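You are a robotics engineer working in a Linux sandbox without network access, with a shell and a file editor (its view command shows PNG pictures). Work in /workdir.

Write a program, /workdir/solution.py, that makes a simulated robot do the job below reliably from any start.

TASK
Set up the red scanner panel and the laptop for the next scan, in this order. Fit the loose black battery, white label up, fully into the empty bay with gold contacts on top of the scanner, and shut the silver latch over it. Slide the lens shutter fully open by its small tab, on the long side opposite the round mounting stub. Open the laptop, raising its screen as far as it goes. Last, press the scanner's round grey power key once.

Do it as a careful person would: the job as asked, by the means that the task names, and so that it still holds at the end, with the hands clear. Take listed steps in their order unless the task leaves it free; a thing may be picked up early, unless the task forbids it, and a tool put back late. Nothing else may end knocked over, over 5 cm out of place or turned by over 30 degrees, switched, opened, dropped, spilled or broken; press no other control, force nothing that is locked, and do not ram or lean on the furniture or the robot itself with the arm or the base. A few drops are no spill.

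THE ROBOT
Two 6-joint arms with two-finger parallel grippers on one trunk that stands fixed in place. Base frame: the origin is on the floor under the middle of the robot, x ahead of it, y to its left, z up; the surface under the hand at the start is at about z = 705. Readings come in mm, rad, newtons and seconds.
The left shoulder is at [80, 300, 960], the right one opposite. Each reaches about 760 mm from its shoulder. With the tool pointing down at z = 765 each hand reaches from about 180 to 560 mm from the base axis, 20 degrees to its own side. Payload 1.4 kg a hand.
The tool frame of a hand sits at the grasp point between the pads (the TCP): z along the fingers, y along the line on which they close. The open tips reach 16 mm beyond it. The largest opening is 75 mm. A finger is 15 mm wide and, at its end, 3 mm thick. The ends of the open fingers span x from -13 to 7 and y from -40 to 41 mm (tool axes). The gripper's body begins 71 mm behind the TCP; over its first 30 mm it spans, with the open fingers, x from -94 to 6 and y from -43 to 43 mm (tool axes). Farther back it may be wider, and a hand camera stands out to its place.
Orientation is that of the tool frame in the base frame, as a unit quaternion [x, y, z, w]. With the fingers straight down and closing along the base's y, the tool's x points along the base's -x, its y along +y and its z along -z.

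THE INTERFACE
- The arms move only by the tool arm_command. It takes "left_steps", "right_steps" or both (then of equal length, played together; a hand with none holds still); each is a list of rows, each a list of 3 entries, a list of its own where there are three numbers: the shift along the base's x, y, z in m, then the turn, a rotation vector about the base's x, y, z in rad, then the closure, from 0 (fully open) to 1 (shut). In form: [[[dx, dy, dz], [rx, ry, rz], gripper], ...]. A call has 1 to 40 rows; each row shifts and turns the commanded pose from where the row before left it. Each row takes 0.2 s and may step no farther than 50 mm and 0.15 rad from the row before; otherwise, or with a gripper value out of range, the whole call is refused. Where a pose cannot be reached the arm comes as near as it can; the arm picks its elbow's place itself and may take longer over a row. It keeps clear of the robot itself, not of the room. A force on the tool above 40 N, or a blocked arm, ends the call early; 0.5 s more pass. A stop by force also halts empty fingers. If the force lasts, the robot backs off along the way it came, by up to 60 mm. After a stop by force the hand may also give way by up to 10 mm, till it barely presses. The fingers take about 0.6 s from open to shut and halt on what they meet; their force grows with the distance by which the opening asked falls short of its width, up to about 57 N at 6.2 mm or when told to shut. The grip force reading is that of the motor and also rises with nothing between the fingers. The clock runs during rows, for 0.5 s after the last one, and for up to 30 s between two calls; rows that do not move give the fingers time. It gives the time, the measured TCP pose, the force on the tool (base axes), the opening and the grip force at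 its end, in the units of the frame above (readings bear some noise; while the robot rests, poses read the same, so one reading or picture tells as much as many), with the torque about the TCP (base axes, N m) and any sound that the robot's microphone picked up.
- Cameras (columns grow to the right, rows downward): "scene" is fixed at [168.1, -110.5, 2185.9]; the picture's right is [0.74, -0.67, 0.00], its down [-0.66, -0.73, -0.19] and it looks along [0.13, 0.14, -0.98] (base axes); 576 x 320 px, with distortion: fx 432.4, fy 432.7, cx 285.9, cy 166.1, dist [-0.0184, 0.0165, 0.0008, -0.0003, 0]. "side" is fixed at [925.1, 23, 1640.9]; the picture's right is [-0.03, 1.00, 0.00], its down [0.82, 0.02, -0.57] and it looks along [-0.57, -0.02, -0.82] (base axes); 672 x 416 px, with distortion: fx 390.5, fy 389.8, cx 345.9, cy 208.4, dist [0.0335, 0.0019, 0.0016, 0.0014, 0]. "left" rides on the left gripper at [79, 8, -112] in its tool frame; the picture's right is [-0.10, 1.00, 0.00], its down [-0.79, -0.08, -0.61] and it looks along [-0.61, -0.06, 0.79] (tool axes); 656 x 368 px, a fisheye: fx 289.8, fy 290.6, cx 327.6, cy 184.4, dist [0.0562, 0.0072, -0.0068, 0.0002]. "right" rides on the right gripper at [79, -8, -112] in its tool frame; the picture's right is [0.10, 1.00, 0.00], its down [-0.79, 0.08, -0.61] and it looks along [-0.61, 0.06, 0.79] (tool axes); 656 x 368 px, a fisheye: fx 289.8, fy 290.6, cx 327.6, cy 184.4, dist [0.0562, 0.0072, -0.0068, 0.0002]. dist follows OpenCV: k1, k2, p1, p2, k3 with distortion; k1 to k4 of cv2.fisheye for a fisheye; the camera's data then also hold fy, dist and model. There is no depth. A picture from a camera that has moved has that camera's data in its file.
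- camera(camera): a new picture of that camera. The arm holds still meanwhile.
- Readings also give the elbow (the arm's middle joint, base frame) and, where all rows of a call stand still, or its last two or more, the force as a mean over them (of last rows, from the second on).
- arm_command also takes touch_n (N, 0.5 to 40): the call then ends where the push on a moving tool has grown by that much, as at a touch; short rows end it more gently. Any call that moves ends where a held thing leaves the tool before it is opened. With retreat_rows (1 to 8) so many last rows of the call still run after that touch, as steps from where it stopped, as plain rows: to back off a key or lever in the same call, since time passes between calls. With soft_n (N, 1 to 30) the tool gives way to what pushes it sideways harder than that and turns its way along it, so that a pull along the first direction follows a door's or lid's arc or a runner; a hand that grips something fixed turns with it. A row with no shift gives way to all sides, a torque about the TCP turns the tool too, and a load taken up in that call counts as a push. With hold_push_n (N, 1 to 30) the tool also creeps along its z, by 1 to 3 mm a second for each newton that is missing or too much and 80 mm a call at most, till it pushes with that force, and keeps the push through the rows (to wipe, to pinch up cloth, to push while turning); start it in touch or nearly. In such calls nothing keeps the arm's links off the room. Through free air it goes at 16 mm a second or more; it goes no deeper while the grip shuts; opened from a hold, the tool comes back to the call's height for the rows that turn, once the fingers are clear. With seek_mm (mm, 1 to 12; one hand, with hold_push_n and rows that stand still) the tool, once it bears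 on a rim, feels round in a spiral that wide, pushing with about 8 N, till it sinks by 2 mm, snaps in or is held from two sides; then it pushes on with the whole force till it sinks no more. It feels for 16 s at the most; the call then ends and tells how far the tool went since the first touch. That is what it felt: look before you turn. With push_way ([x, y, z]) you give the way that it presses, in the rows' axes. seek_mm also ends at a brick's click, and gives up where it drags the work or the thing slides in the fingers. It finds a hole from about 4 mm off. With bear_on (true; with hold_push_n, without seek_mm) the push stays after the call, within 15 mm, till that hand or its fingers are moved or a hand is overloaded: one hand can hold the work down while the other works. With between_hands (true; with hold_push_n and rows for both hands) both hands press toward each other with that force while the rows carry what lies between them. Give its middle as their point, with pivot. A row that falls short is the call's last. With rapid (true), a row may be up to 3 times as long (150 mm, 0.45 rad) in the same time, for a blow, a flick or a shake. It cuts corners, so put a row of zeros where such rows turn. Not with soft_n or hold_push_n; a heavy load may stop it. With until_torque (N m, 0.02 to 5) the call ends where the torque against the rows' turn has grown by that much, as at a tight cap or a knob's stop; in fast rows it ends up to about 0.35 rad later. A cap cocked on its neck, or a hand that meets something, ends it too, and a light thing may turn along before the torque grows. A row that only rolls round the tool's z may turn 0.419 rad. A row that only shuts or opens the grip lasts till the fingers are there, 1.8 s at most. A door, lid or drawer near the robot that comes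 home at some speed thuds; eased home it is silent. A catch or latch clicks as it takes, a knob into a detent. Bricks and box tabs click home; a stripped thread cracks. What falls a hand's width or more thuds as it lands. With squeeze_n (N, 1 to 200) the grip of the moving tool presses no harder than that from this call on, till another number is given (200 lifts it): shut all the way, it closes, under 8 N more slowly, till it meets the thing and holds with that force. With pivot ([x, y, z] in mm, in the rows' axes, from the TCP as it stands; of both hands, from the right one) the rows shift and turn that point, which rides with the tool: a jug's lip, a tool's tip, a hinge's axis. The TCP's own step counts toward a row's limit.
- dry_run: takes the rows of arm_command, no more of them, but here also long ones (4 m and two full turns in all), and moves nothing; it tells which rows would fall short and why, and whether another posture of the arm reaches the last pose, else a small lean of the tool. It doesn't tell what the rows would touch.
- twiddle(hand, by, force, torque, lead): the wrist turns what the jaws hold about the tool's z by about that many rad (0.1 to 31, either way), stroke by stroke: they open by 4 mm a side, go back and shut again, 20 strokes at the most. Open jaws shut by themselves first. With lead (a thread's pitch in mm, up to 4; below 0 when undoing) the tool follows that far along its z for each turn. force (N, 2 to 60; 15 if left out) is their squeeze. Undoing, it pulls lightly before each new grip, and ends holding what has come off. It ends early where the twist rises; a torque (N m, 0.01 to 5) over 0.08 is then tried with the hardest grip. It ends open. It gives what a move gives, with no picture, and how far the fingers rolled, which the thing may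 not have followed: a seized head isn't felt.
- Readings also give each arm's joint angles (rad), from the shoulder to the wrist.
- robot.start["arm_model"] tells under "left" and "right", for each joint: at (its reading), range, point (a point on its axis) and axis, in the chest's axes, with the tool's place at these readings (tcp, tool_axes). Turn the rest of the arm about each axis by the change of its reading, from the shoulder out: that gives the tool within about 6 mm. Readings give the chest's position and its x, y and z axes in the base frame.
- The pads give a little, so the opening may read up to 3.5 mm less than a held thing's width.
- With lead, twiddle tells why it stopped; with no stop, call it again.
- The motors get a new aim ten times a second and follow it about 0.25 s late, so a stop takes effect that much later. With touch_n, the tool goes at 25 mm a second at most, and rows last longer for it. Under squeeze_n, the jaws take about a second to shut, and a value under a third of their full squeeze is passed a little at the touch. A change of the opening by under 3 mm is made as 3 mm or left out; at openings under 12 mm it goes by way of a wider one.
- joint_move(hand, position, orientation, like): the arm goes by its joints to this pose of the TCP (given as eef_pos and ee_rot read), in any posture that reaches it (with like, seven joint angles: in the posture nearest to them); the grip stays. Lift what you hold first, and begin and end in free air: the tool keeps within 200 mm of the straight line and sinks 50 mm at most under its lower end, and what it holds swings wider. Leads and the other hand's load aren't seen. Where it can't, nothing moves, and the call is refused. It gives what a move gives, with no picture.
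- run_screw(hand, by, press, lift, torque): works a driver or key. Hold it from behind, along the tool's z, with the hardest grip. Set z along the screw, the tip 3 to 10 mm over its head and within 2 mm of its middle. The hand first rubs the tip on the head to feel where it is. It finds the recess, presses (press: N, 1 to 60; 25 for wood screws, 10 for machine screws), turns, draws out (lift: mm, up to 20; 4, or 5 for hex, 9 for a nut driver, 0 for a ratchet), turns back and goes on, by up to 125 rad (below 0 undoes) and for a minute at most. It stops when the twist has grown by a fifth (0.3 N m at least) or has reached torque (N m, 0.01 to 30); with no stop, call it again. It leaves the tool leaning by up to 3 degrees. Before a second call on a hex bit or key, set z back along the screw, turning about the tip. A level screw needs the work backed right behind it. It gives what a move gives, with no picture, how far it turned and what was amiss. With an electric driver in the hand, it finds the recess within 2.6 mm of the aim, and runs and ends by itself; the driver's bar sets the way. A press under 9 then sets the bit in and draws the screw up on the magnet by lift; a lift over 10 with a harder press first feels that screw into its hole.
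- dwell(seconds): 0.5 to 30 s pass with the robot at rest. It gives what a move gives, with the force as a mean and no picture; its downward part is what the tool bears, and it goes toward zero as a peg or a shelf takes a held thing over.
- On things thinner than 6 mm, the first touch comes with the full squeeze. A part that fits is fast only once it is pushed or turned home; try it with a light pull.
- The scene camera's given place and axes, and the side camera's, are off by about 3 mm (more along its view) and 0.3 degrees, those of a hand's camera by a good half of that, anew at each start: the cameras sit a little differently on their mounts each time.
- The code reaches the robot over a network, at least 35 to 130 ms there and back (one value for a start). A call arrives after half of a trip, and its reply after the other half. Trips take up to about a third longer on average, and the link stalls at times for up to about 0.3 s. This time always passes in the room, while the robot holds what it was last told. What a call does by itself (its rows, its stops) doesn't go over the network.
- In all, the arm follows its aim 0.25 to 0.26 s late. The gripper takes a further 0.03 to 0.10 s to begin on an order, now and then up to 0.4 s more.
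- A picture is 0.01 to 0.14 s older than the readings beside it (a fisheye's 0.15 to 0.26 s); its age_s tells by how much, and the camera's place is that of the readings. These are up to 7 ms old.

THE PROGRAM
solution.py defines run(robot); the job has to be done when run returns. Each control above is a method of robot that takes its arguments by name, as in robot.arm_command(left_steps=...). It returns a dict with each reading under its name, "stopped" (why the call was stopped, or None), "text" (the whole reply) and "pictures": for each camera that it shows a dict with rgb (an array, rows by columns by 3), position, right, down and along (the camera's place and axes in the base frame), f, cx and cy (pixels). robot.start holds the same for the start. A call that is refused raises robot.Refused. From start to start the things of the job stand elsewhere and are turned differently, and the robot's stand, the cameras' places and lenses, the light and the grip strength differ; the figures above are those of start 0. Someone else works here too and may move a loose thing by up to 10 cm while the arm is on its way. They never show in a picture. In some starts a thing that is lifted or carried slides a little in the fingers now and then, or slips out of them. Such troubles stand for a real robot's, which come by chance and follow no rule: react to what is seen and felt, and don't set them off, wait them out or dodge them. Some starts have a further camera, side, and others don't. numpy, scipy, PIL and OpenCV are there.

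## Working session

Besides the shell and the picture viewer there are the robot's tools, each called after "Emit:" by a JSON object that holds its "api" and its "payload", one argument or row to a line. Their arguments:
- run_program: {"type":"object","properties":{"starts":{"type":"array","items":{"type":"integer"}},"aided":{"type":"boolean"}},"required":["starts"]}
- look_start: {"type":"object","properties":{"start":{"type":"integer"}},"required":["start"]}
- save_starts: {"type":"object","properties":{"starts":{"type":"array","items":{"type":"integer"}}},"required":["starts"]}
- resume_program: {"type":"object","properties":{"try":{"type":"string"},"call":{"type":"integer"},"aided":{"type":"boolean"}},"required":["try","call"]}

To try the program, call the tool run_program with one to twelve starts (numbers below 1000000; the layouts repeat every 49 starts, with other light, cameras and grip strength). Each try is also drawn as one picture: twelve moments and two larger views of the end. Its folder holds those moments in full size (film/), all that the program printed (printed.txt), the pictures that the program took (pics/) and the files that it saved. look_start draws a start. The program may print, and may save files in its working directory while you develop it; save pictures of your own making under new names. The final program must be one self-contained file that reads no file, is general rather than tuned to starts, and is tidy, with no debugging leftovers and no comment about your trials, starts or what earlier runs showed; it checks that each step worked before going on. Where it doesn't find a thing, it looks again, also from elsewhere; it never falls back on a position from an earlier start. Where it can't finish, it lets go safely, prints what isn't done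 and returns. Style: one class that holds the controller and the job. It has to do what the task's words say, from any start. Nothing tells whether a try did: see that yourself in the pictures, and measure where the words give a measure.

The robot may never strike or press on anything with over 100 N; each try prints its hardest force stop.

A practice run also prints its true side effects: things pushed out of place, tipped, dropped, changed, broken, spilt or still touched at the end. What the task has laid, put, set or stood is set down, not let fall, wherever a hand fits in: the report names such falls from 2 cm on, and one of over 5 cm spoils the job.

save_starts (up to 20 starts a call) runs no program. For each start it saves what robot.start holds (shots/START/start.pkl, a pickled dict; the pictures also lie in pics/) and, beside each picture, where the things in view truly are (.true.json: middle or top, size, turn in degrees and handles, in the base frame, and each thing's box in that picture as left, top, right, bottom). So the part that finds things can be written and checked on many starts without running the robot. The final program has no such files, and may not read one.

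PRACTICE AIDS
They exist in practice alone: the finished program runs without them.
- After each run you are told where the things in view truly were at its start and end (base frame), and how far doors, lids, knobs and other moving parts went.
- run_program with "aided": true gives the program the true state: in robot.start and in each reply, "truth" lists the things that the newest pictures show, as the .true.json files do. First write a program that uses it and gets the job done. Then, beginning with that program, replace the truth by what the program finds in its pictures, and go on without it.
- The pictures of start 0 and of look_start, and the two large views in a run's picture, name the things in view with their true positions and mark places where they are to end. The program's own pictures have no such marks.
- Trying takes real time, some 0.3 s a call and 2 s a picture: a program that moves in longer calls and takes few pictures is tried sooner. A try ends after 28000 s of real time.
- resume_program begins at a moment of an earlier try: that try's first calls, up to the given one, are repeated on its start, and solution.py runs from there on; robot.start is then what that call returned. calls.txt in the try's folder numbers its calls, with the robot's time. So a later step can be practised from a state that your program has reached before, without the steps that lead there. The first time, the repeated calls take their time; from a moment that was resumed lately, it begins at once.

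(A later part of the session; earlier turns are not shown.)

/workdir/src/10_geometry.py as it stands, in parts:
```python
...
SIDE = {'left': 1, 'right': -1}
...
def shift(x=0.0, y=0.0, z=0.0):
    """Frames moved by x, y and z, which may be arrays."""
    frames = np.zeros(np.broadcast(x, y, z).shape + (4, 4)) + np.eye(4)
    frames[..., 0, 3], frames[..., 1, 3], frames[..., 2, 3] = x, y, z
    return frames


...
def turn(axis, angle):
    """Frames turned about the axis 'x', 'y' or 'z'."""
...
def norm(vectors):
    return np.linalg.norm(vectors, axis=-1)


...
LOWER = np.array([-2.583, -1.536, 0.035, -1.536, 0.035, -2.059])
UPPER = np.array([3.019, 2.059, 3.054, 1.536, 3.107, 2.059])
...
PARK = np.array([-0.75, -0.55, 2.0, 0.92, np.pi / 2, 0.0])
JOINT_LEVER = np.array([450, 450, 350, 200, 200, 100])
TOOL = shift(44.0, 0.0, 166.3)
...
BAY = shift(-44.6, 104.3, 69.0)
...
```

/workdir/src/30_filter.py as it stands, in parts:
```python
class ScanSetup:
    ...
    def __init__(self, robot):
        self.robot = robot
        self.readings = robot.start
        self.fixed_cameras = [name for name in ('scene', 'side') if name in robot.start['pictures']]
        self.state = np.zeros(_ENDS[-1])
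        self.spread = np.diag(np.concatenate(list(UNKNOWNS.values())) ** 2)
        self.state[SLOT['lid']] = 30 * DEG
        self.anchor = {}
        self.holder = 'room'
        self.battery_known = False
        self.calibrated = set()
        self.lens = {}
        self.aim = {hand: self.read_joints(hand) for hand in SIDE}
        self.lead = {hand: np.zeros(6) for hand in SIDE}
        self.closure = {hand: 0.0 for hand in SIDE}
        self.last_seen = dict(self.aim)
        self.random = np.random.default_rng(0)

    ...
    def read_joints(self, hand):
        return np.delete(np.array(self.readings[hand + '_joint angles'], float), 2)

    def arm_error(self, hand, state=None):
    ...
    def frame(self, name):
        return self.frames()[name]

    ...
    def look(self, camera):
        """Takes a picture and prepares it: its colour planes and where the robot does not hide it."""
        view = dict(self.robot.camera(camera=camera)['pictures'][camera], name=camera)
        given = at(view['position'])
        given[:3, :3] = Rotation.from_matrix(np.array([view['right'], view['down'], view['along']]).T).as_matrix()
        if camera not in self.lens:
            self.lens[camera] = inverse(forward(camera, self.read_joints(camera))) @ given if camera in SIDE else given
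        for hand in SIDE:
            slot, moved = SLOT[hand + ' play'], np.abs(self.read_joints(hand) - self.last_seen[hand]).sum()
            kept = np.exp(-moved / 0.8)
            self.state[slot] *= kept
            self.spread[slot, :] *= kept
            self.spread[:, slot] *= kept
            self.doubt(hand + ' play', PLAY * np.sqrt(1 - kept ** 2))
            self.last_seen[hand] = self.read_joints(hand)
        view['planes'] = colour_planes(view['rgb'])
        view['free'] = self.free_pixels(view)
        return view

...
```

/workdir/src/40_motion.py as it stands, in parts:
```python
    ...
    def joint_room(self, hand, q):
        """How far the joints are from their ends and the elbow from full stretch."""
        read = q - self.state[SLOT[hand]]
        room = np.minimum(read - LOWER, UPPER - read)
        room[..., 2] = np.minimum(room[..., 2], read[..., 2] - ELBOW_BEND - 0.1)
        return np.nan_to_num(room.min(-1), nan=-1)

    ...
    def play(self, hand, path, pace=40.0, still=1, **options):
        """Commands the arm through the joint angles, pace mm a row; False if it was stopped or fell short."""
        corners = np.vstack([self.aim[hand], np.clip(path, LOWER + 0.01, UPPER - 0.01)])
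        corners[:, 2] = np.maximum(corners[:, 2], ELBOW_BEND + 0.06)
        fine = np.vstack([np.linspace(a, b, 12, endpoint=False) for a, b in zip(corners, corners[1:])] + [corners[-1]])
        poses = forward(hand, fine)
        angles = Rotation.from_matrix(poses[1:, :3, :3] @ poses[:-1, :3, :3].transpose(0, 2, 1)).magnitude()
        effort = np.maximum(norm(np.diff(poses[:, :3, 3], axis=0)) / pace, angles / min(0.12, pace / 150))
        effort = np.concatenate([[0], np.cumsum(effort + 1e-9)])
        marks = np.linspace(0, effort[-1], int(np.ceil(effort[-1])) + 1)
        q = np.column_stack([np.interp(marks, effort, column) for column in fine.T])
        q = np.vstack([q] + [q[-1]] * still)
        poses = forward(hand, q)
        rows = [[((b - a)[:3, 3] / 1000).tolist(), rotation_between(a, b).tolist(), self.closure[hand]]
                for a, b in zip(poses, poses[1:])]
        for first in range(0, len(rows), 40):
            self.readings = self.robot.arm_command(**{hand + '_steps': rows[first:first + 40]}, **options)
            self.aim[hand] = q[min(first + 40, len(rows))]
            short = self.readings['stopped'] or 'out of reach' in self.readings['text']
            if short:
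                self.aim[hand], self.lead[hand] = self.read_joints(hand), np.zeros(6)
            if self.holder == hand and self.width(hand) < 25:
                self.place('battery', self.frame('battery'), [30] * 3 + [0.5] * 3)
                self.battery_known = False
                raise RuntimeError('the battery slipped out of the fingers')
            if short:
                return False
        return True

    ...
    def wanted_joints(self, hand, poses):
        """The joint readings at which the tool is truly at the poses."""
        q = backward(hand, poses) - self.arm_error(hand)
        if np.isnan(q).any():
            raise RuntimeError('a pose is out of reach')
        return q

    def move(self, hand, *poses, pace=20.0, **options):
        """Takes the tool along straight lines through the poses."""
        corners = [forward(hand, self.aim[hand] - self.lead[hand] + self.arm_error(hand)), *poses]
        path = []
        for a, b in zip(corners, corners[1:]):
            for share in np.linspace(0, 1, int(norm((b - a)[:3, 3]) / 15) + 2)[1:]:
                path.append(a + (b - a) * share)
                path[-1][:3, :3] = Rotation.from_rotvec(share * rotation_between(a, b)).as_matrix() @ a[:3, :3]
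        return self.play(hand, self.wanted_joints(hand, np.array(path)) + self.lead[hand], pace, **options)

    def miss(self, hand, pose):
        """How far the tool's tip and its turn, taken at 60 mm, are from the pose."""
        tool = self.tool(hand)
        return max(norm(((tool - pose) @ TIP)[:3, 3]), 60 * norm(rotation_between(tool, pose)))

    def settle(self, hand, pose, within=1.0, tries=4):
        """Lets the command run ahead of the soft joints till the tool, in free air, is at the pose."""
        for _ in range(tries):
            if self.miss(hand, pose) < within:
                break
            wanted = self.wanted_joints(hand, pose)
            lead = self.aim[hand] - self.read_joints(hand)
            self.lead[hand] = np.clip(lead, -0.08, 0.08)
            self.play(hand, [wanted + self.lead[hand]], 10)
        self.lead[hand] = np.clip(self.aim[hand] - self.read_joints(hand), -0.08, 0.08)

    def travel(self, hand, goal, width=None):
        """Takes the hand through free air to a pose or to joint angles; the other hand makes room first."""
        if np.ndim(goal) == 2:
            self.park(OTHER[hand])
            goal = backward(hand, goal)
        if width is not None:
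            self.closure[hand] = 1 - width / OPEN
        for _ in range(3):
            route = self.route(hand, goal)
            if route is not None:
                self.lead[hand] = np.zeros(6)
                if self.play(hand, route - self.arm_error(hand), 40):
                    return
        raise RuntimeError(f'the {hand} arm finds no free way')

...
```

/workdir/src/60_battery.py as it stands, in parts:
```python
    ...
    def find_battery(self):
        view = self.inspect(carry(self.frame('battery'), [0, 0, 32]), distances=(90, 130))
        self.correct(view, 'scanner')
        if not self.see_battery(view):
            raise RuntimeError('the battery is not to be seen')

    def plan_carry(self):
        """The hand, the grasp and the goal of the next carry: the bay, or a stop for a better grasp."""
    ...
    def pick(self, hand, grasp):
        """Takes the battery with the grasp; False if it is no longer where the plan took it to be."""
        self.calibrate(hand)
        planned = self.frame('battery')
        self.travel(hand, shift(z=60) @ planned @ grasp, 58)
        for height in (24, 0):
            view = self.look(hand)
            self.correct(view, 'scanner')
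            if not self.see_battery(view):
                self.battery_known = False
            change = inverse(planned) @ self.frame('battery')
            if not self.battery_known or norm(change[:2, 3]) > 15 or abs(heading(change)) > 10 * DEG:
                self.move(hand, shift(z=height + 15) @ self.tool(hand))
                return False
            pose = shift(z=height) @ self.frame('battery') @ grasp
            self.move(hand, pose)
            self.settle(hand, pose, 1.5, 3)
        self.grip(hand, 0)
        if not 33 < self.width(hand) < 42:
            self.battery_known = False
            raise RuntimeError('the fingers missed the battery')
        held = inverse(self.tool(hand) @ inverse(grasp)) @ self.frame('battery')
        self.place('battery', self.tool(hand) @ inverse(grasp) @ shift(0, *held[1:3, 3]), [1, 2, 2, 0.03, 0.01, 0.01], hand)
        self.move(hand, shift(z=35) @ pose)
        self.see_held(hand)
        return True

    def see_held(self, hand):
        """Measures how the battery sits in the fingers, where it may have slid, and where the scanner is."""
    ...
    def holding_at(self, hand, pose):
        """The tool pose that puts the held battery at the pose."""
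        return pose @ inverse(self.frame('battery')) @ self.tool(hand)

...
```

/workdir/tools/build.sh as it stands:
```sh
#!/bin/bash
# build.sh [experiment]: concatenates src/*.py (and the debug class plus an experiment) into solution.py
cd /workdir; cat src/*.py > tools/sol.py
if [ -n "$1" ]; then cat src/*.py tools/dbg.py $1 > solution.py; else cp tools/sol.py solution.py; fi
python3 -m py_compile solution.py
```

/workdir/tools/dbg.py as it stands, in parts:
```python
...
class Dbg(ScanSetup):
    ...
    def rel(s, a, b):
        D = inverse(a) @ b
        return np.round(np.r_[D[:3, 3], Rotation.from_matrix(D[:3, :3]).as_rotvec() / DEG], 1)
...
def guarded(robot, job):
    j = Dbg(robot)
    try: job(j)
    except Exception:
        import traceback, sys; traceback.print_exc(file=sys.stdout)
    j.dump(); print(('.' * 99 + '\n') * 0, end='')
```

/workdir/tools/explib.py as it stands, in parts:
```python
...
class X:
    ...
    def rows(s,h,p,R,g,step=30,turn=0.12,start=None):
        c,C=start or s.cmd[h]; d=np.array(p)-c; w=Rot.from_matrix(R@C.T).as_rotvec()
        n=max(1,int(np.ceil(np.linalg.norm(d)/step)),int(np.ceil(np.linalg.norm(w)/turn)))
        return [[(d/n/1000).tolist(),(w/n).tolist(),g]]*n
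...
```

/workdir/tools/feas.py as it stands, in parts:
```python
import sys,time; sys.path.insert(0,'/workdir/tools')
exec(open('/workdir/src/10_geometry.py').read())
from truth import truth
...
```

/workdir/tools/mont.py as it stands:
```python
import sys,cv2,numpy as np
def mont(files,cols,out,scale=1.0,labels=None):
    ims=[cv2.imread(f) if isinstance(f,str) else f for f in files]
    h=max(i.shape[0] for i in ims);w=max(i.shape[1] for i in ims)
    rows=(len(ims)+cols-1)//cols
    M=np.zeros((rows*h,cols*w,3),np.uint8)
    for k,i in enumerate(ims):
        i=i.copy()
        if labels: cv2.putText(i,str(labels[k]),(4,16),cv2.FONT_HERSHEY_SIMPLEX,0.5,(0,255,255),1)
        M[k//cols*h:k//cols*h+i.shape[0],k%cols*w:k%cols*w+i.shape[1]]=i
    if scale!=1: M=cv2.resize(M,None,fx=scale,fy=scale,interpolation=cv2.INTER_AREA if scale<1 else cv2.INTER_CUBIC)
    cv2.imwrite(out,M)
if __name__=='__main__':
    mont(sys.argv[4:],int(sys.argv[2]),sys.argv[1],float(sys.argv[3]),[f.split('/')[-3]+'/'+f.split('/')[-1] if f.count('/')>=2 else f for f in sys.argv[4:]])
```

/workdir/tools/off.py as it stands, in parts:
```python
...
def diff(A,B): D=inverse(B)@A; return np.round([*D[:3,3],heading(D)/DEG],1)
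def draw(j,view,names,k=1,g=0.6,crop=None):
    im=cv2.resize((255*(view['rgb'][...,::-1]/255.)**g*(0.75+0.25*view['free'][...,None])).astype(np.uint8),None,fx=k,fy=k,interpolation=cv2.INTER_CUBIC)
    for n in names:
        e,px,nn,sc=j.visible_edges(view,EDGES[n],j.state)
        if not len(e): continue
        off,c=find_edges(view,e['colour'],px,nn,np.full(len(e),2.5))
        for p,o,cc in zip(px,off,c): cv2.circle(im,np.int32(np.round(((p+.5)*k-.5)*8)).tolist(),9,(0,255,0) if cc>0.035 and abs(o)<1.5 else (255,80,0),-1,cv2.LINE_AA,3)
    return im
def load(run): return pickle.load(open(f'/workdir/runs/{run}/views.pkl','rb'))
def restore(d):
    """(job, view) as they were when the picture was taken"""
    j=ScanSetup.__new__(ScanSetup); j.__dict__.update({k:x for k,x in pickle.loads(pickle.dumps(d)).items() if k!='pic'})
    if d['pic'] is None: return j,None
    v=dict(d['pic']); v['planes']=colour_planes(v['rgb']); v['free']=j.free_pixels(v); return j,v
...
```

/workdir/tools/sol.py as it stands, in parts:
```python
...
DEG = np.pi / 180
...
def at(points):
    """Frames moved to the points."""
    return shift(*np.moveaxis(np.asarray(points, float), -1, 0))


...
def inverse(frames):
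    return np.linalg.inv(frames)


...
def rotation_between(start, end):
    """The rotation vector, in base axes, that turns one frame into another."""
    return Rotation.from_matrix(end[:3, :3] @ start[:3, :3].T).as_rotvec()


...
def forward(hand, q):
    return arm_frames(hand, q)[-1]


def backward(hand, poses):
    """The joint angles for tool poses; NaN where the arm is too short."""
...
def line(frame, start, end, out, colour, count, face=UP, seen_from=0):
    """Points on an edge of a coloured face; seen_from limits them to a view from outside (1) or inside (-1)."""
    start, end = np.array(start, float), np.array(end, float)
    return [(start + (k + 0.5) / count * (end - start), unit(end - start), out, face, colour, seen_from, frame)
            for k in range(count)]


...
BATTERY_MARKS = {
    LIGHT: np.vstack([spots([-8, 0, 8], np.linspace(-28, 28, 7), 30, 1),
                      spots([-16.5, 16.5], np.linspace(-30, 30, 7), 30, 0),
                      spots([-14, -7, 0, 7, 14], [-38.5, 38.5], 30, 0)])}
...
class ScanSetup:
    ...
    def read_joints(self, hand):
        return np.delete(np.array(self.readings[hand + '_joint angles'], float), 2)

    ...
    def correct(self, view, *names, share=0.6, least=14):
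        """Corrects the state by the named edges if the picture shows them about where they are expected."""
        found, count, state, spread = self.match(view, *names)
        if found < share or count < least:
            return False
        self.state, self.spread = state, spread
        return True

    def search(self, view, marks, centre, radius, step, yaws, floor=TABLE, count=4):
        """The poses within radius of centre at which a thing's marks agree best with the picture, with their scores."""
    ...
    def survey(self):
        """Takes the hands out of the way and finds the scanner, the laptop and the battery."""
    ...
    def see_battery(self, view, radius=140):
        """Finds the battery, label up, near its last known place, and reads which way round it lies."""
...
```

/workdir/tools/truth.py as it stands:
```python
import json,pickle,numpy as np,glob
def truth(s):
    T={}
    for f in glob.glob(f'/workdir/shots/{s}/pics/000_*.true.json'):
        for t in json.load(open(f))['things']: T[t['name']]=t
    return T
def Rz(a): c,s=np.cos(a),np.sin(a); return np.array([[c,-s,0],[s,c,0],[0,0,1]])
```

```bash
cd /workdir; python3 -c "import matplotlib; print(matplotlib.__version__)"; tools/py <<'E'
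from off import *
import pickle
np.set_printoptions(linewidth=200,suppress=True,precision=2)
W,H=300,220
for run in ('012_start15','012_start0'):
    L=pickle.load(open(f'/workdir/runs/{run}/fr.pkl','rb'))
    ims=[]
    for b in range(6):
        seg=L[b*39:(b+1)*39]
        A=np.array([s[2] for s in seg])/DEG; R=np.array([s[3] for s in seg])/DEG
        print(run,seg[0][0],'q',A[0],'dwell creep',R[-1]-R[-3])
        for k in range(6):
            im=np.full((H,W,3),255,np.uint8)
            P=np.column_stack([W/2+(A[:,k]-A[0,k])*40,H/2-(A[:,k]-R[:,k])*40])
            cv2.line(im,(0,H//2),(W,H//2),(200,200,200));
            for g in (-1,1): cv2.line(im,(0,H//2+40*g),(W,H//2+40*g),(230,230,230))
            cv2.polylines(im,[np.int32(P)],False,(200,0,0),1,cv2.LINE_AA)
            for p in P: cv2.circle(im,np.int32(p).tolist(),2,(0,0,200),-1)
            cv2.circle(im,np.int32(P[0]).tolist(),4,(0,160,0),-1)
            cv2.rectangle(im,(0,0),(W-1,H-1),(0,0,0)); ims.append(im)
    mont(ims,6,f'/tmp/{run}.png',0.85)
E
```

```text
012_start15 left q [-1.95 25.47 68.76 85.76 90.   15.24] dwell creep [ 0.06 -0.11  0.17  0.    0.    0.  ]
012_start15 left q [ 11.08  27.87  77.03  24.06  98.66 -50.36] dwell creep [ 0.   -0.11 -0.11  0.    0.    0.  ]
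012_start15 left q [ 33.6   18.98  77.02  87.43 104.25 103.57] dwell creep [-0.06  0.    0.    0.    0.    0.  ]
012_start15 right q [  1.95  25.47  68.76  85.76  90.   -15.24] dwell creep [0. 0. 0. 0. 0. 0.]
012_start15 right q [ 1.67 25.8  80.2  22.45 91.31 58.34] dwell creep [ 0.11 -0.11 -0.11  0.    0.   -0.11]
012_start15 right q [ 33.6   18.98  77.02  87.43 104.25 103.57] dwell creep [0.   0.   0.11 0.   0.   0.  ]
012_start0 left q [-1.95 25.47 68.76 85.76 90.   15.24] dwell creep [0.   0.   0.11 0.   0.   0.  ]
012_start0 left q [ 11.08  27.87  77.03  24.06  98.66 -50.36] dwell creep [0.11 0.   0.   0.   0.   0.  ]
012_start0 left q [ 33.6   18.98  77.02  87.43 104.25 103.57] dwell creep [-0.11  0.    0.    0.    0.11  0.  ]
012_start0 right q [  1.95  25.47  68.76  85.76  90.   -15.24] dwell creep [0.   0.06 0.   0.   0.   0.  ]
012_start0 right q [ 1.67 25.8  80.2  22.45 91.31 58.34] dwell creep [ 0.11  0.   -0.06  0.   -0.11  0.  ]
012_start0 right q [ 33.6   18.98  77.02  87.43 104.25 103.57] dwell creep [0. 0. 0. 0. 0. 0.]Traceback (most recent call last):
  File "<string>", line 1, in <module>
    import matplotlib; print(matplotlib.__version__)
    ^^^^^^^^^^^^^^^^^
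ModuleNotFoundError: No module named 'matplotlib'
```

View /tmp/012_start15.png

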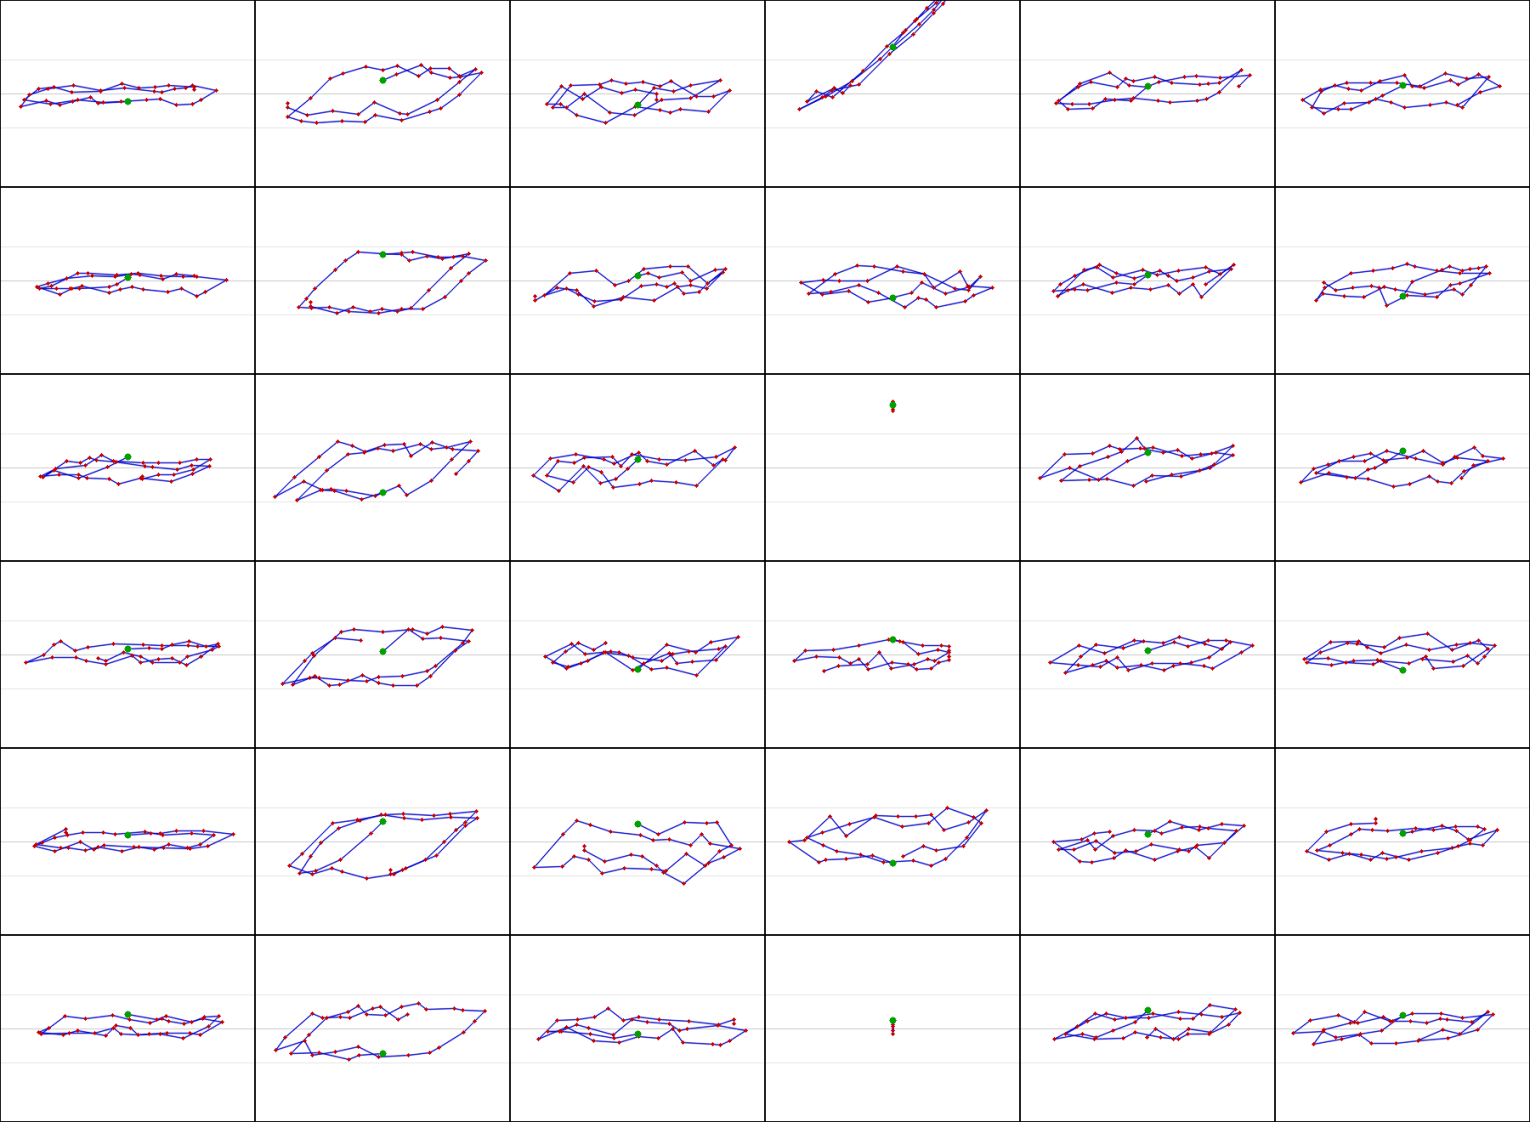

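```bash
cd /workdir; tools/py <<'E'
from off import *
np.set_printoptions(linewidth=200,suppress=True,precision=3)
V=load('011_start15')
print({k:v for k,v in V[9]['readings'].items() if k!='text'})
print({k:v for k,v in V[9]['pic'].items() if k!='rgb'})
for i in range(2,27):
    j,v=restore(V[i]); h=v['name']; r=j.readings
    P=at(r[h+'_eef_pos']); P[:3,:3]=Rotation.from_quat(r[h+'_ee_rot']).as_matrix()
    F=forward(h,j.read_joints(h))
    G=at(v['position']); G[:3,:3]=Rotation.from_matrix(np.array([v['right'],v['down'],v['along']]).T).as_matrix()
    M=inverse(P)@G
    print(i,(F-P)[:3,3],rotation_between(P,F)/DEG,(backward(h,P)-j.read_joints(h))/DEG, M[:3,3])
E
```

```text
{'stopped': None, 't': 39.2, 'left_eef_pos': [282.8, 32.5, 824.7], 'left_ee_rot': [-0.572, 0.816, -0.068, -0.042], 'left_ft_force': [1.2, -0.3, -1.0], 'left_ft_torque': [0.01, -0.04, 0.06], 'left_width': 37.8, 'left_finger_force': 60.1, 'left_joint angles': [0.703, 0.318, 0.0, 2.154, 0.562, 1.456, 1.932], 'left_elbow': [137.9, 234.0, 1211.2], 'right_eef_pos': [245.5, -471.8, 1071.4], 'right_ee_rot': [0.338, 0.863, -0.138, 0.348], 'right_ft_force': [0.1, 0.7, 0.4], 'right_ft_torque': [-0.01, 0.08, -0.01], 'right_width': 75.1, 'right_finger_force': 0.1, 'right_joint angles': [-0.745, -0.552, 0.0, 1.997, 0.927, 1.576, 0.0], 'right_elbow': [-27.1, -220.2, 1185.0], "left joints allow a turn about the tool's z of": [4.189, 0.0], 'chest position': [0.2, -0.1, 960.1], 'chest axes': [[1.0, 0.0, 0.0], [0.0, 1.0, 0.0], [0.0, 0.0, 1.0]]}
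{'position': array([247.9, -20.8, 946.5]), 'right': array([-0.902,  0.425, -0.075]), 'down': array([0.337, 0.802, 0.493]), 'along': array([ 0.269,  0.42 , -0.867]), 'f': 289.8, 'cx': 327.6, 'cy': 184.4, 'fy': 290.6, 'dist': array([ 0.056,  0.007, -0.007,  0.   ]), 'model': 'fisheye', 'age_s': 0.2, 'name': 'left'}
2 [-0.36  -0.154  0.247] [-0.024  0.129  0.051] [-0.022  0.04   0.03  -0.176  0.001 -0.078] [  79.537    7.553 -112.111]
3 [-0.125  0.48   0.143] [0.068 0.001 0.028] [ 0.023  0.077 -0.061 -0.058 -0.053 -0.001] [  79.075    7.119 -112.134]
4 [-0.234  0.083  0.295] [ 0.003  0.099 -0.051] [ 0.005 -0.003  0.055 -0.152  0.019  0.059] [  78.303    7.441 -112.605]
5 [-0.27  -0.05   0.293] [ 0.026  0.126 -0.016] [-0.019 -0.019  0.083 -0.192  0.016 -0.001] [  78.382    7.447 -112.459]
6 [ 0.539 -0.131  0.39 ] [ 0.054 -0.156  0.014] [-0.039  0.101  0.02   0.014 -0.094 -0.064] [  78.791    6.97  -112.466]
7 [ 0.301 -0.151  0.446] [-0.01  -0.109  0.024] [-0.02   0.074  0.029 -0.    -0.058 -0.04 ] [  79.308    7.391 -112.436]
8 [-0.317 -0.041  0.041] [ 0.039  0.11  -0.006] [-0.022 -0.033  0.066 -0.14   0.039 -0.02 ] [  79.128    7.008 -112.299]
9 [-0.439  0.499 -0.01 ] [ 0.16   0.111 -0.006] [-0.007  0.006  0.043 -0.237 -0.051  0.004] [  79.24     7.219 -112.085]
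10 [-0.248  0.067 -0.084] [-0.067  0.035  0.005] [ 0.016  0.027 -0.093  0.083  0.074 -0.   ] [  78.511    7.121 -112.12 ]
11 [-0.296  0.108  0.4  ] [-0.086 -0.09   0.027] [-0.019  0.188 -0.191  0.135  0.001 -0.047] [  78.84     7.633 -112.476]
12 [-0.394  0.272  0.16 ] [ 0.077  0.044 -0.042] [-0.016  0.061 -0.003 -0.148 -0.029  0.032] [  79.067    7.294 -112.326]
13 [ 0.369 -0.069  0.263] [-0.077 -0.087  0.088] [ 0.024  0.066 -0.055  0.122 -0.003 -0.067] [  78.794    7.073 -112.012]
14 [0.317 0.123 0.194] [-0.01  -0.012  0.005] [ 0.053  0.008  0.047 -0.055  0.009  0.051] [  79.051    7.193 -112.154]
15 [0.281 0.007 0.611] [-0.028 -0.086 -0.015] [ 0.015  0.086  0.04  -0.046 -0.039  0.047] [  78.53     7.504 -112.237]
16 [-0.01   0.148  0.311] [-0.066  0.003  0.045] [ 0.028  0.103 -0.104  0.052  0.039 -0.021] [  78.459    7.684 -112.155]
17 [-0.053  0.382 -0.183] [ 0.051 -0.022 -0.008] [ 0.004  0.042 -0.114  0.043 -0.046  0.016] [  78.342    7.692 -112.303]
18 [-0.248 -0.354  0.629] [-0.012 -0.094 -0.043] [-0.091  0.085  0.033 -0.046 -0.066 -0.043] [  78.609    7.438 -112.35 ]
19 [ 0.139 -0.133 -0.148] [ 0.023  0.041 -0.071] [ 0.052 -0.032 -0.016  0.023  0.03  -0.026] [  78.871   -7.19  -112.402]
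20 [-0.312 -0.173  0.043] [ 0.001 -0.029 -0.018] [-0.001  0.105 -0.174  0.097 -0.011 -0.02 ] [  78.69    -8.174 -112.403]
21 [-0.17   0.374  0.127] [-0.011 -0.001  0.044] [-0.064  0.009  0.016 -0.026 -0.009 -0.02 ] [  78.382   -8.239 -112.276]
22 [-0.197 -0.237  0.346] [-0.121 -0.01  -0.007] [-0.025  0.045 -0.016 -0.077 -0.106 -0.042] [  78.566   -7.921 -112.968]
23 [-0.128  0.175  0.219] [-0.012 -0.025  0.116] [-0.088  0.037  0.029 -0.052 -0.024  0.028] [  78.317   -7.967 -112.518]
24 [0.401 0.329 0.355] [ 0.01  -0.093 -0.054] [-0.033  0.046  0.077 -0.041 -0.048 -0.087] [  78.307   -7.63  -112.48 ]
25 [0.407 0.239 0.462] [ 0.009 -0.151  0.004] [-0.047  0.102  0.055 -0.029 -0.082 -0.042] [  78.235   -7.725 -112.602]
26 [0.004 0.406 0.699] [ 0.093 -0.033 -0.044] [-0.04   0.112  0.025 -0.037  0.071 -0.087] [  78.673   -7.142 -112.482]
```

```bash
cd /workdir; tools/py <<'E'
from off import *
import pickle
from scipy.optimize import least_squares
np.set_printoptions(linewidth=200,suppress=True,precision=2)
segs=[]
for run in ('012_start15','012_start0'):
    L=pickle.load(open(f'/workdir/runs/{run}/fr.pkl','rb'))
    for b in range(6):
        seg=L[b*39:(b+1)*39][:-2]
        segs.append((np.array([s[2] for s in seg])/DEG,np.array([s[3] for s in seg])/DEG))
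for k in range(6):
    out=[]
    for A,R in segs:
        if k==3 and A[0,3]>80: continue
        a,r=A[:,k],R[:,k]
        def res(p):
            b,lam,c,u=p; e=[]
            for i in range(1,len(a)):
                d=r[i]-r[i-1]; s=np.sign(a[i]-a[i-1])
                u=s*b+(u-s*b)*np.exp(-max(d*s,0)/lam-0.0); e.append(a[i]-r[i]-c-u)
            return np.array(e)
        f=least_squares(res,[0.4,0.2,0,0],bounds=([0,0.01,-2,-2],[2,3,2,2])); out.append([*f.x[:3],f.fun.std()])
    out=np.array(out); print(k,'b',out[:,0],'\n  lam',out[:,1],'\n  sag',out[:,2],'\n  rms',out[:,3])
A,R=segs[1]
for i in range(20): print(A[i]-A[0],A[i]-R[i])
print([ (round(R[:,3].max(),1),round(A[:,3].max(),1)) for A,R in segs])
E
```

```text
0 b [0.19 0.2  0.21 0.2  0.21 0.19 0.22 0.23 0.21 0.21 0.22 0.23] 
  lam [0.05 0.18 0.17 0.12 0.13 0.08 0.18 0.11 0.17 0.16 0.16 0.08] 
  sag [-0.04 -0.08 -0.07  0.05  0.03  0.06 -0.01 -0.05  0.02  0.02 -0.03  0.08] 
  rms [0.08 0.08 0.1  0.1  0.07 0.1  0.1  0.09 0.08 0.1  0.08 0.11]
1 b [0.63 0.75 0.55 0.62 0.69 0.51 0.55 0.8  0.49 0.52 0.62 0.44] 
  lam [0.15 0.08 0.05 0.07 0.09 0.03 0.08 0.12 0.01 0.01 0.07 0.01] 
  sag [ 0.    0.04 -0.1  -0.02  0.03 -0.06 -0.13  0.1  -0.09 -0.22 -0.04 -0.02] 
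  rms [0.2  0.25 0.27 0.25 0.32 0.25 0.34 0.3  0.27 0.39 0.34 0.29]
2 b [0.24 0.26 0.24 0.16 0.37 0.19 0.33 0.18 0.21 0.19 0.4  0.33] 
  lam [0.23 0.06 0.01 0.05 0.07 0.01 0.01 0.1  0.01 0.07 0.06 0.1 ] 
  sag [-0.12 -0.09 -0.02 -0.06 -0.18 -0.04 -0.1  -0.26 -0.03  0.07 -0.18  0.01] 
  rms [0.26 0.2  0.24 0.21 0.34 0.19 0.32 0.22 0.21 0.25 0.27 0.17]
3 b [0.25 0.42 0.25 0.29] 
  lam [0.01 0.01 0.01 0.03] 
  sag [-0.18  0.05 -0.1   0.03] 
  rms [0.22 0.32 0.34 0.3 ]
4 b [0.32 0.22 0.37 0.31 0.29 0.28 0.37 0.3  0.39 0.34 0.31 0.33] 
  lam [0.09 0.01 0.19 0.09 0.58 0.03 0.17 0.09 0.1  0.19 0.15 0.19] 
  sag [ 0.05  0.01  0.1   0.02 -0.04  0.08  0.06 -0.08  0.12  0.04 -0.1   0.02] 
  rms [0.13 0.16 0.18 0.13 0.21 0.12 0.11 0.17 0.16 0.13 0.18 0.13]
5 b [0.3  0.29 0.3  0.23 0.34 0.26 0.25 0.21 0.2  0.19 0.23 0.28] 
  lam [0.24 0.18 0.22 0.07 0.26 0.07 0.06 0.07 0.17 0.21 0.15 0.27] 
  sag [-0.   -0.03 -0.    0.02 -0.    0.02 -0.03 -0.02  0.05  0.04 -0.02  0.03] 
  rms [0.19 0.19 0.14 0.15 0.17 0.13 0.16 0.14 0.17 0.12 0.16 0.14]
[0. 0. 0. 0. 0. 0.] [ 0.08  0.77  0.14 -0.52  0.16 -0.45]
[-0.31  0.56  0.3  -0.7  -0.39  0.29] [-0.12  0.81  0.21 -0.65 -0.11 -0.04]
[-0.54  0.88  0.64 -1.28 -0.91  1.16] [-0.18  0.85  0.09 -0.31 -0.06  0.31]
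[-1.41  1.64  1.31 -2.07 -1.77  1.38] [-0.24  0.69  0.24 -0.41 -0.28  0.41]
[-1.69  2.09  1.57 -2.69 -2.15  1.76] [-0.24  0.68 -0.01 -0.06 -0.27  0.28]
[-2.09  2.36  2.29 -2.03 -2.77  1.99] [-0.24  0.72  0.31  0.02 -0.32  0.33]
[-2.59  3.04  2.6  -1.56 -2.56  2.25] [-0.23  0.6   0.33 -0.02 -0.1   0.36]
[-2.24  2.55  2.07 -0.74 -2.14  2.46] [-0.16  0.22 -0.08 -0.    0.15  0.4 ]
[-1.46  2.3   1.81  0.13 -1.41  2.02] [ 0.22 -0.02 -0.34  0.41  0.47 -0.15]
[-1.17  1.83  1.37  0.94 -0.92  1.77] [ 0.22 -0.49 -0.38  0.19  0.22 -0.4 ]
[-0.32  1.2   1.09  1.22 -0.39  1.5 ] [ 0.16 -0.84 -0.09 -0.22  0.06 -0.27]
[0.32 0.57 0.87 1.99 0.36 0.66] [ 0.22 -0.84 -0.2   0.26  0.3  -0.42]
[ 0.99 -0.12  0.55  2.2   0.61 -0.21] [ 0.15 -0.95 -0.11 -0.15  0.14 -0.26]
[ 1.64 -0.98  0.11  2.93  0.85 -0.53] [ 0.11 -0.9  -0.15 -0.22 -0.02 -0.18]
[ 2.04 -1.57 -0.48  2.38  1.35 -1.13] [ 0.11 -0.8  -0.57 -0.43  0.08 -0.5 ]
[ 2.91 -2.09 -1.27  2.14  1.82 -1.72] [ 0.01 -0.8  -0.61 -0.61  0.26 -0.46]
[ 2.28 -2.46 -1.75  1.28  2.47 -2.33] [-0.34 -0.78 -0.41 -0.79  0.35 -0.38]
[ 2.03 -2.23 -2.1   0.98  1.58 -2.54] [-0.47 -0.54 -0.24 -0.57 -0.49 -0.58]
[ 1.58 -1.99 -2.74  0.75  1.34 -2.28] [-0.24 -0.24 -0.43 -0.51 -0.1  -0.21]
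[ 1.19 -1.38 -1.98  0.36  0.94 -1.5 ] [-0.34  0.3   0.22 -0.79 -0.39  0.22]
[(np.float64(84.6), np.float64(87.4)), (np.float64(27.2), np.float64(27.0)), (np.float64(85.8), np.float64(87.4)), (np.float64(87.6), np.float64(87.4)), (np.float64(24.7), np.float64(25.2)), (np.float64(87.6), np.float64(87.4)), (np.float64(87.5), np.float64(87.4)), (np.float64(27.0), np.float64(27.0)), (np.float64(87.7), np.float64(87.4)), (np.float64(87.5), np.float64(87.4)), (np.float64(25.1), np.float64(25.2)), (np.float64(87.8), np.float64(87.4))]
```

```bash
cd /workdir; tools/py <<'E'
from off import *
import pickle
np.set_printoptions(linewidth=200,suppress=True,precision=2)
segs=[]
for run in ('012_start15','012_start0'):
    L=pickle.load(open(f'/workdir/runs/{run}/fr.pkl','rb'))
    for b in range(6):
        seg=L[b*39:(b+1)*39][:-2]
        segs.append((np.array([s[2] for s in seg])/DEG,np.array([s[3] for s in seg])/DEG))
B=np.array([.21,.7,.3,.35,.33,.3])
RES=[]
for k in range(6):
    X=[];Y=[]
    for n,(A,R) in enumerate(segs):
        if n%3!=1: continue
        u=np.zeros(6);xs=[];ys=[]
        for i in range(1,len(A)):
            d=A[i]-A[i-1]; u=np.clip(u+d*0.8,-B,B)
            if i>3: xs.append([*u,*d]); ys.append(A[i,k]-R[i,k])
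        xs=np.array(xs);ys=np.array(ys); X.append(xs-xs.mean(0));Y.append(ys-ys.mean())
    X=np.vstack(X);Y=np.concatenate(Y); c=np.linalg.lstsq(X,Y,rcond=None)[0]; RES.append(Y-X@c); print(k,c[:6],c[6:],RES[-1].std().round(2))
print(np.corrcoef(RES))
E
```

```text
0 [ 1.12 -0.01 -0.1  -0.15 -0.08  0.14] [-0.04  0.02  0.04  0.07  0.07 -0.08] 0.08
1 [-0.18  1.1   0.06  0.08  0.01 -0.07] [ 0.03  0.02 -0.05 -0.03 -0.01  0.09] 0.12
2 [-0.15 -0.18  0.94 -0.28 -0.15  0.28] [ 0.14  0.02  0.08  0.18  0.03 -0.14] 0.21
3 [-0.09  0.23 -0.26  0.72 -0.04 -0.33] [ 0.04 -0.04  0.13  0.03  0.01  0.15] 0.23
4 [ 0.41  0.02  0.08 -0.26  0.65  0.16] [-0.09  0.03  0.    0.1   0.12 -0.12] 0.15
5 [-0.03  0.09  0.23 -0.14  0.25  0.76] [-0.01 -0.04 -0.09  0.   -0.08  0.06] 0.13
[[ 1.   -0.17  0.13  0.01  0.59  0.27]
 [-0.17  1.   -0.36  0.33 -0.   -0.11]
 [ 0.13 -0.36  1.   -0.68  0.05  0.24]
 [ 0.01  0.33 -0.68  1.   -0.08 -0.16]
 [ 0.59 -0.    0.05 -0.08  1.    0.23]
 [ 0.27 -0.11  0.24 -0.16  0.23  1.  ]]
```

```bash
cd /workdir; python3 - <<'E'
import re
def sub(f,a,b,n=1):
    s=open(f).read(); assert a in s,(f,a); open(f,'w').write(s.replace(a,b) if n==0 else s.replace(a,b,n))
sub('src/10_geometry.py',"JOINT_LEVER =","SLACK = np.array([0.2, 0.7, 0.28, 0.3, 0.3, 0.27]) * DEG    # how far friction holds a joint behind its aim\nJOINT_LEVER =")
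sub('src/30_filter.py',"self.lead = {hand: np.zeros(6) for hand in SIDE}","self.drag = {hand: np.zeros(6) for hand in SIDE}")
sub('src/30_filter.py',"kept = np.exp(-moved / 0.8)","kept = np.exp(-moved / 0.8 - 0.02)")
sub('src/30_filter.py',"""        return np.delete(np.array(self.readings[hand + '_joint angles'], float), 2)
""","""        return self.read[hand]

    def take_readings(self, readings):
        \"\"\"Keeps a reply, and the joint angles that agree best with both its angles and its tool poses.\"\"\"
        self.readings, self.read = readings, {}
        for hand in SIDE:
            q = np.delete(np.array(readings[hand + '_joint angles'], float), 2)
            tips = forward(hand, np.vstack([q, q + 1e-3 * np.eye(6)]))[:, :3, 3]
            slope = tips[1:] - tips[0]
            self.read[hand] = q + 1e-3 * slope @ np.linalg.solve(slope.T @ slope + 0.1 * np.eye(3),
                                                                 readings[hand + '_eef_pos'] - tips[0])
""")
sub('src/30_filter.py',"self.readings = robot.start","self.take_readings(robot.start)")
f='src/40_motion.py'
sub(f,"""        room = np.minimum(read - LOWER, UPPER - read)
""","""        room = np.minimum(np.minimum(read, q) - LOWER, UPPER - np.maximum(read, q))
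""")
sub(f,"""            self.readings = self.robot.arm_command(**{hand + '_steps': rows[first:first + 40]}, **options)
            self.aim[hand] = q[min(first + 40, len(rows))]
""","""            self.take_readings(self.robot.arm_command(**{hand + '_steps': rows[first:first + 40]}, **options))
            for aim in q[first + 1:first + 41]:
                self.drag[hand] = np.clip(self.drag[hand] + aim - self.aim[hand], -SLACK, SLACK)
                self.aim[hand] = aim
""")
sub(f,"self.aim[hand], self.lead[hand] = self.read_joints(hand), np.zeros(6)","self.aim[hand], self.drag[hand] = self.read_joints(hand), np.zeros(6)")
s=open(f).read()
a=s.index("    def move(self"); b=s.index("    def miss(")
s=s[:a]+'''    def move(self, hand, *poses, pace=20.0, start=None, **options):
        """Takes the tool along straight lines through the poses.

        The aim moves on by as much as the tool has to from where it is (or from start), so sag and
        pressure are kept; a joint that turns back is first led through its slack.
        """
        corners, path = [self.tool(hand) if start is None else start, *poses], []
        for a, b in zip(corners, corners[1:]):
            for share in np.linspace(0, 1, int(norm((b - a)[:3, 3]) / 15) + 2)[1:]:
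                path.append(a + (b - a) * share)
                path[-1][:3, :3] = Rotation.from_rotvec(share * rotation_between(a, b)).as_matrix() @ a[:3, :3]
        aims, drag = [self.aim[hand]], self.drag[hand]
        for step in np.diff(self.wanted_joints(hand, np.array([corners[0], *path])), axis=0):
            slack = np.clip(drag + 6 * step, -SLACK, SLACK) - drag
            aims, drag = aims + [aims[-1] + slack, aims[-1] + slack + step], drag + slack
        return self.play(hand, aims[1:], pace, **options)

    def relax(self, hand):
        """Takes the pressure off: the aim goes to where the arm is."""
        self.play(hand, [self.read_joints(hand)], 15, still=0)
        self.drag[hand] = np.zeros(6)

'''+s[b:]
a=s.index("    def settle(self"); b=s.index("    def travel(")
s=s[:a]+'''    def settle(self, hand, pose, within=1.0, tries=4, pace=15.0):
        """Moves the tool through free air to the pose, and again while it misses that."""
        for _ in range(tries):
            if self.miss(hand, pose) > within:
                self.move(hand, pose, pace=pace)

'''+s[b:]
s=s.replace("                self.lead[hand] = np.zeros(6)\n","")
open(f,'w').write(s)
f='src/60_battery.py'
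sub(f,"""            self.move(hand, pose)
            self.settle(hand, pose, 1.5, 3)""","""            self.settle(hand, pose, 1.5, 3)""")
sub(f,"""        self.lead[hand] = np.zeros(6)
        self.play(hand, [self.read_joints(hand)], 10)
""","""        self.relax(hand)
""")
sub('tools/off.py',"    if d['pic'] is None","    if 'read' not in d: j.take_readings(j.readings)\n    if d['pic'] is None")
E
cat > exp/e9.py <<'E'
def run(robot): guarded(robot, job)
def job(j):
    j.survey(); j.find_battery(); hand,grasp,goal=j.plan_carry(); assert j.pick(hand,grasp) and goal is None
    def tool(x,y,z,pitch=0,roll=0):
        c=np.array([19.*np.sign(roll),-31,0])
        return j.holding_at(hand,j.frame('scanner')@BAY@at(c+[x,y,z])@turn('x',pitch*DEG)@turn('y',roll*DEG)@at(-c))
    def now(tag): print('   ',tag,j.rel(j.frame('scanner')@BAY,j.frame('battery')),'F',j.readings[hand+'_ft_force'],'lag',np.round((j.aim[hand]-j.read[hand])/DEG,1))
    j.travel(hand,tool(0,10,45)); j.see_held(hand)
    j.settle(hand,tool(0,0,18),1,3); j.see_held(hand)
    for kind,bx,by in [('S',0,0),('S',0,2),('S',0,0),('T',0,0),('T',2,2),('T',-2,-2),('T',2,-2),('T',-2,2)]:
        print('TRIAL',kind,bx,by)
        if kind=='S':
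            P=[tool(bx,by,z) for z in (11,7,3,-6)]
        else:
            P=[tool(bx-3,by+3,11,4,7),tool(bx-3,by+3,3,4,7)]
        for k in range(4):
            if j.miss(hand,P[0])>0.8: j.move(hand,P[0],pace=12); print('    miss %.1f'%j.miss(hand,P[0]),np.round((j.tool(hand)-P[0])[:3,3],1))
        now('hover'); lead=j.aim[hand]-j.read[hand]; 
        if kind=='S':
            for p in P[1:]: j.move(hand,p,pace=6); now('down')
        else:
            j.move(hand,P[1],pace=6); now('down')
            Q=tool(bx+7,by-7,2,4,7); j.move(hand,Q,pace=6); now('corner')
            Q2=tool(bx+6,by-6,-2); j.move(hand,Q2,start=Q,pace=6); now('level')
            j.move(hand,tool(bx,by,-8),start=Q2,pace=6); now('centre')
        j.see_held(hand); now('SEEN')
        j.play(hand,[j.read[hand]+lead],10)
        j.move(hand,shift(z=14)@j.tool(hand),pace=8); now('out')
    print('\n'*2500)
E
tools/build.sh exp/e9.py
```

```text
(no output)
```

Emit:
{"api": "run_program", "payload": {
  "starts": [15]
}}

```text
start 15: the program ran to its end; ended at 24 s after 16 calls; force stops 0; side effects: none; picture: runs/013_start15/film.png
truly, at the start (base frame, mm): red scanner panel middle [286.0, -70.0, 755.0], turned -21.0 degrees; battery latch middle [294.0, -16.0, 811.0], turned to 90.0 degrees (shut 0.0, open 90.0); lens shutter middle [399.0, -127.0, 742.0], slid to 0.0 (shut 0.0, open 34.0); laptop lid middle [737.0, 140.0, 815.0], turned to 30.0 degrees (shut 0.0, open 110.0); scanner power key middle [206.0, -170.0, 775.0], slid to -0.0 (shut 0.0, open 2.0); battery pack middle [300.0, 200.0, 720.0], turned -90.0 degrees; scanner scan key middle [220.0, -132.0, 775.0], slid to -0.0 (shut 0.0, open 2.0); laptop space key middle [698.0, 196.0, 738.0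], slid to -0.0 (shut 0.0, open 2.0); laptop middle [714.0, 168.0, 725.0], turned -87.0 degrees; laptop cord middle [616.0, 431.0, 540.0]
truly, at the end (base frame, mm): red scanner panel middle [286.0, -70.0, 755.0], turned -21.0 degrees; battery latch middle [294.0, -16.0, 811.0], turned to 90.0 degrees (shut 0.0, open 90.0); lens shutter middle [399.0, -127.0, 742.0], slid to 0.0 (shut 0.0, open 34.0); laptop lid middle [737.0, 140.0, 815.0], turned to 30.0 degrees (shut 0.0, open 110.0); scanner power key middle [206.0, -170.0, 775.0], slid to -0.0 (shut 0.0, open 2.0); battery pack middle [300.0, 200.0, 720.0], turned -90.0 degrees; scanner scan key middle [220.0, -132.0, 775.0], slid to -0.0 (shut 0.0, open 2.0); laptop middle [714.0, 168.0, 725.0], turned -87.0 degrees
truly, parts that move: battery latch turns from 0 (shut) to 90 (open) degrees: 90 at the start, 90 to 90 on the way, 90 at the end; lens shutter slides from 0 (shut) to 34 (open) mm: 0 at the start, 0 to 0 on the way, 0 at the end; laptop lid turns from 0 (shut) to 110 (open) degrees: 30 at the start, 30 to 30 on the way, 30 at the end; scanner power key slides from 0 (shut) to 2 (open) mm: -0 at the start, -0 to -0 on the way, -0 at the end; scanner scan key slides from 0 (shut) to 2 (open) mm: -0 at the start, -0 to -0 on the way, -0 at the end; laptop space key slides from 0 (shut) to 2 (open) mm: -0 at the start, -0 to -0 on the way, -0 at the end; laptop enter key slides from 0 (shut) to 2 (open) mm: -0 at the start, -0 to -0 on the way, -0 at the end
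  see 1 side ('scanner',) 0.75 107 True
  see 1 side ('laptop',) 0.62 33 True
  see 1 side ('battery',) 1.00 36 True
  see 2 left ('scanner',) 0.00 0 False
carry ('left', array([ -0. ,   0. , -28.6,   7.9,   7.9, -89.8]), None) 0.0s
  see 3 left ('scanner',) 1.00 53 True
  see 4 left ('scanner',) 0.98 57 True
  see 5 left ('scanner',) 0.94 46 True
Traceback (most recent call last):
  File "solution.py", line 1207, in guarded
    try: job(j)
         ~~~^^^
  File "solution.py", line 1213, in job
    j.survey(); j.find_battery(); hand,grasp,goal=j.plan_carry(); assert j.pick(hand,grasp) and goal is None
                                                                         ^^^^^^^^^^^^^^^^^^^^^^^^^^^^^^^^^^^
AssertionError
```

```bash
cd /workdir; cat > tools/pr <<'E'
#!/bin/bash
# prints a run's log without blank lines; default: the newest run
d=${1:+$(ls -d /workdir/runs/$1* | tail -1)}; d=${d:-$(ls -dt /workdir/runs/* | head -1)}; echo $d; grep -v '^$' $d/printed.txt | cut -c1-${2:-200}
E
chmod +x tools/pr; tools/pr | grep -v ' see '
```

```text
/workdir/runs/013_start15
carry ('left', array([ -0. ,   0. , -28.6,   7.9,   7.9, -89.8]), None) 0.0s
Traceback (most recent call last):
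  File "solution.py", line 1207, in guarded
    try: job(j)
         ~~~^^^
  File "solution.py", line 1213, in job
    j.survey(); j.find_battery(); hand,grasp,goal=j.plan_carry(); assert j.pick(hand,grasp) and goal is None
                                                                         ^^^^^^^^^^^^^^^^^^^^^^^^^^^^^^^^^^^
AssertionError
```

```bash
cd /workdir; tools/py <<'E'
from off import *
V=load('013_start15')
ims=[]
for i in (4,5):
    j,v=restore(V[i]); j.correct(v,'scanner'); a=j.frame('battery'); 
    ok=j.see_battery(v); print(i,ok,diff(j.frame('battery'),a))
    ims.append(draw(j,v,['scanner','battery']))
    for sc,p in j.search(v,BATTERY_MARKS,a[:2,3],140,3.5,np.arange(0,180,10)*DEG): print(sc,diff(p,a))
mont(ims,2,'/tmp/m.png')
E
```

```text
4 True [13.4  1.9 -0.   0.1]
0.8802759051322937 [ 10.5   3.5  -0.  179.8]
0.6299706697463989 [ 42.3  87.3  -0.  179.8]
0.6087111830711365 [-28.2 -41.9  -0.  179.8]
0.6073448657989502 [-73.7 -41.7  -0.  179.8]
5 True [ 1.4  0.3 -0.  -0.1]
0.8825541734695435 [  0.   -0.   -0.  179.7]
0.7142907381057739 [-70.2 -45.2  -0.  179.7]
0.6307763457298279 [-31.7 -41.9  -0.  179.7]
0.5954115986824036 [52.6 17.3 -0.  89.7]
```

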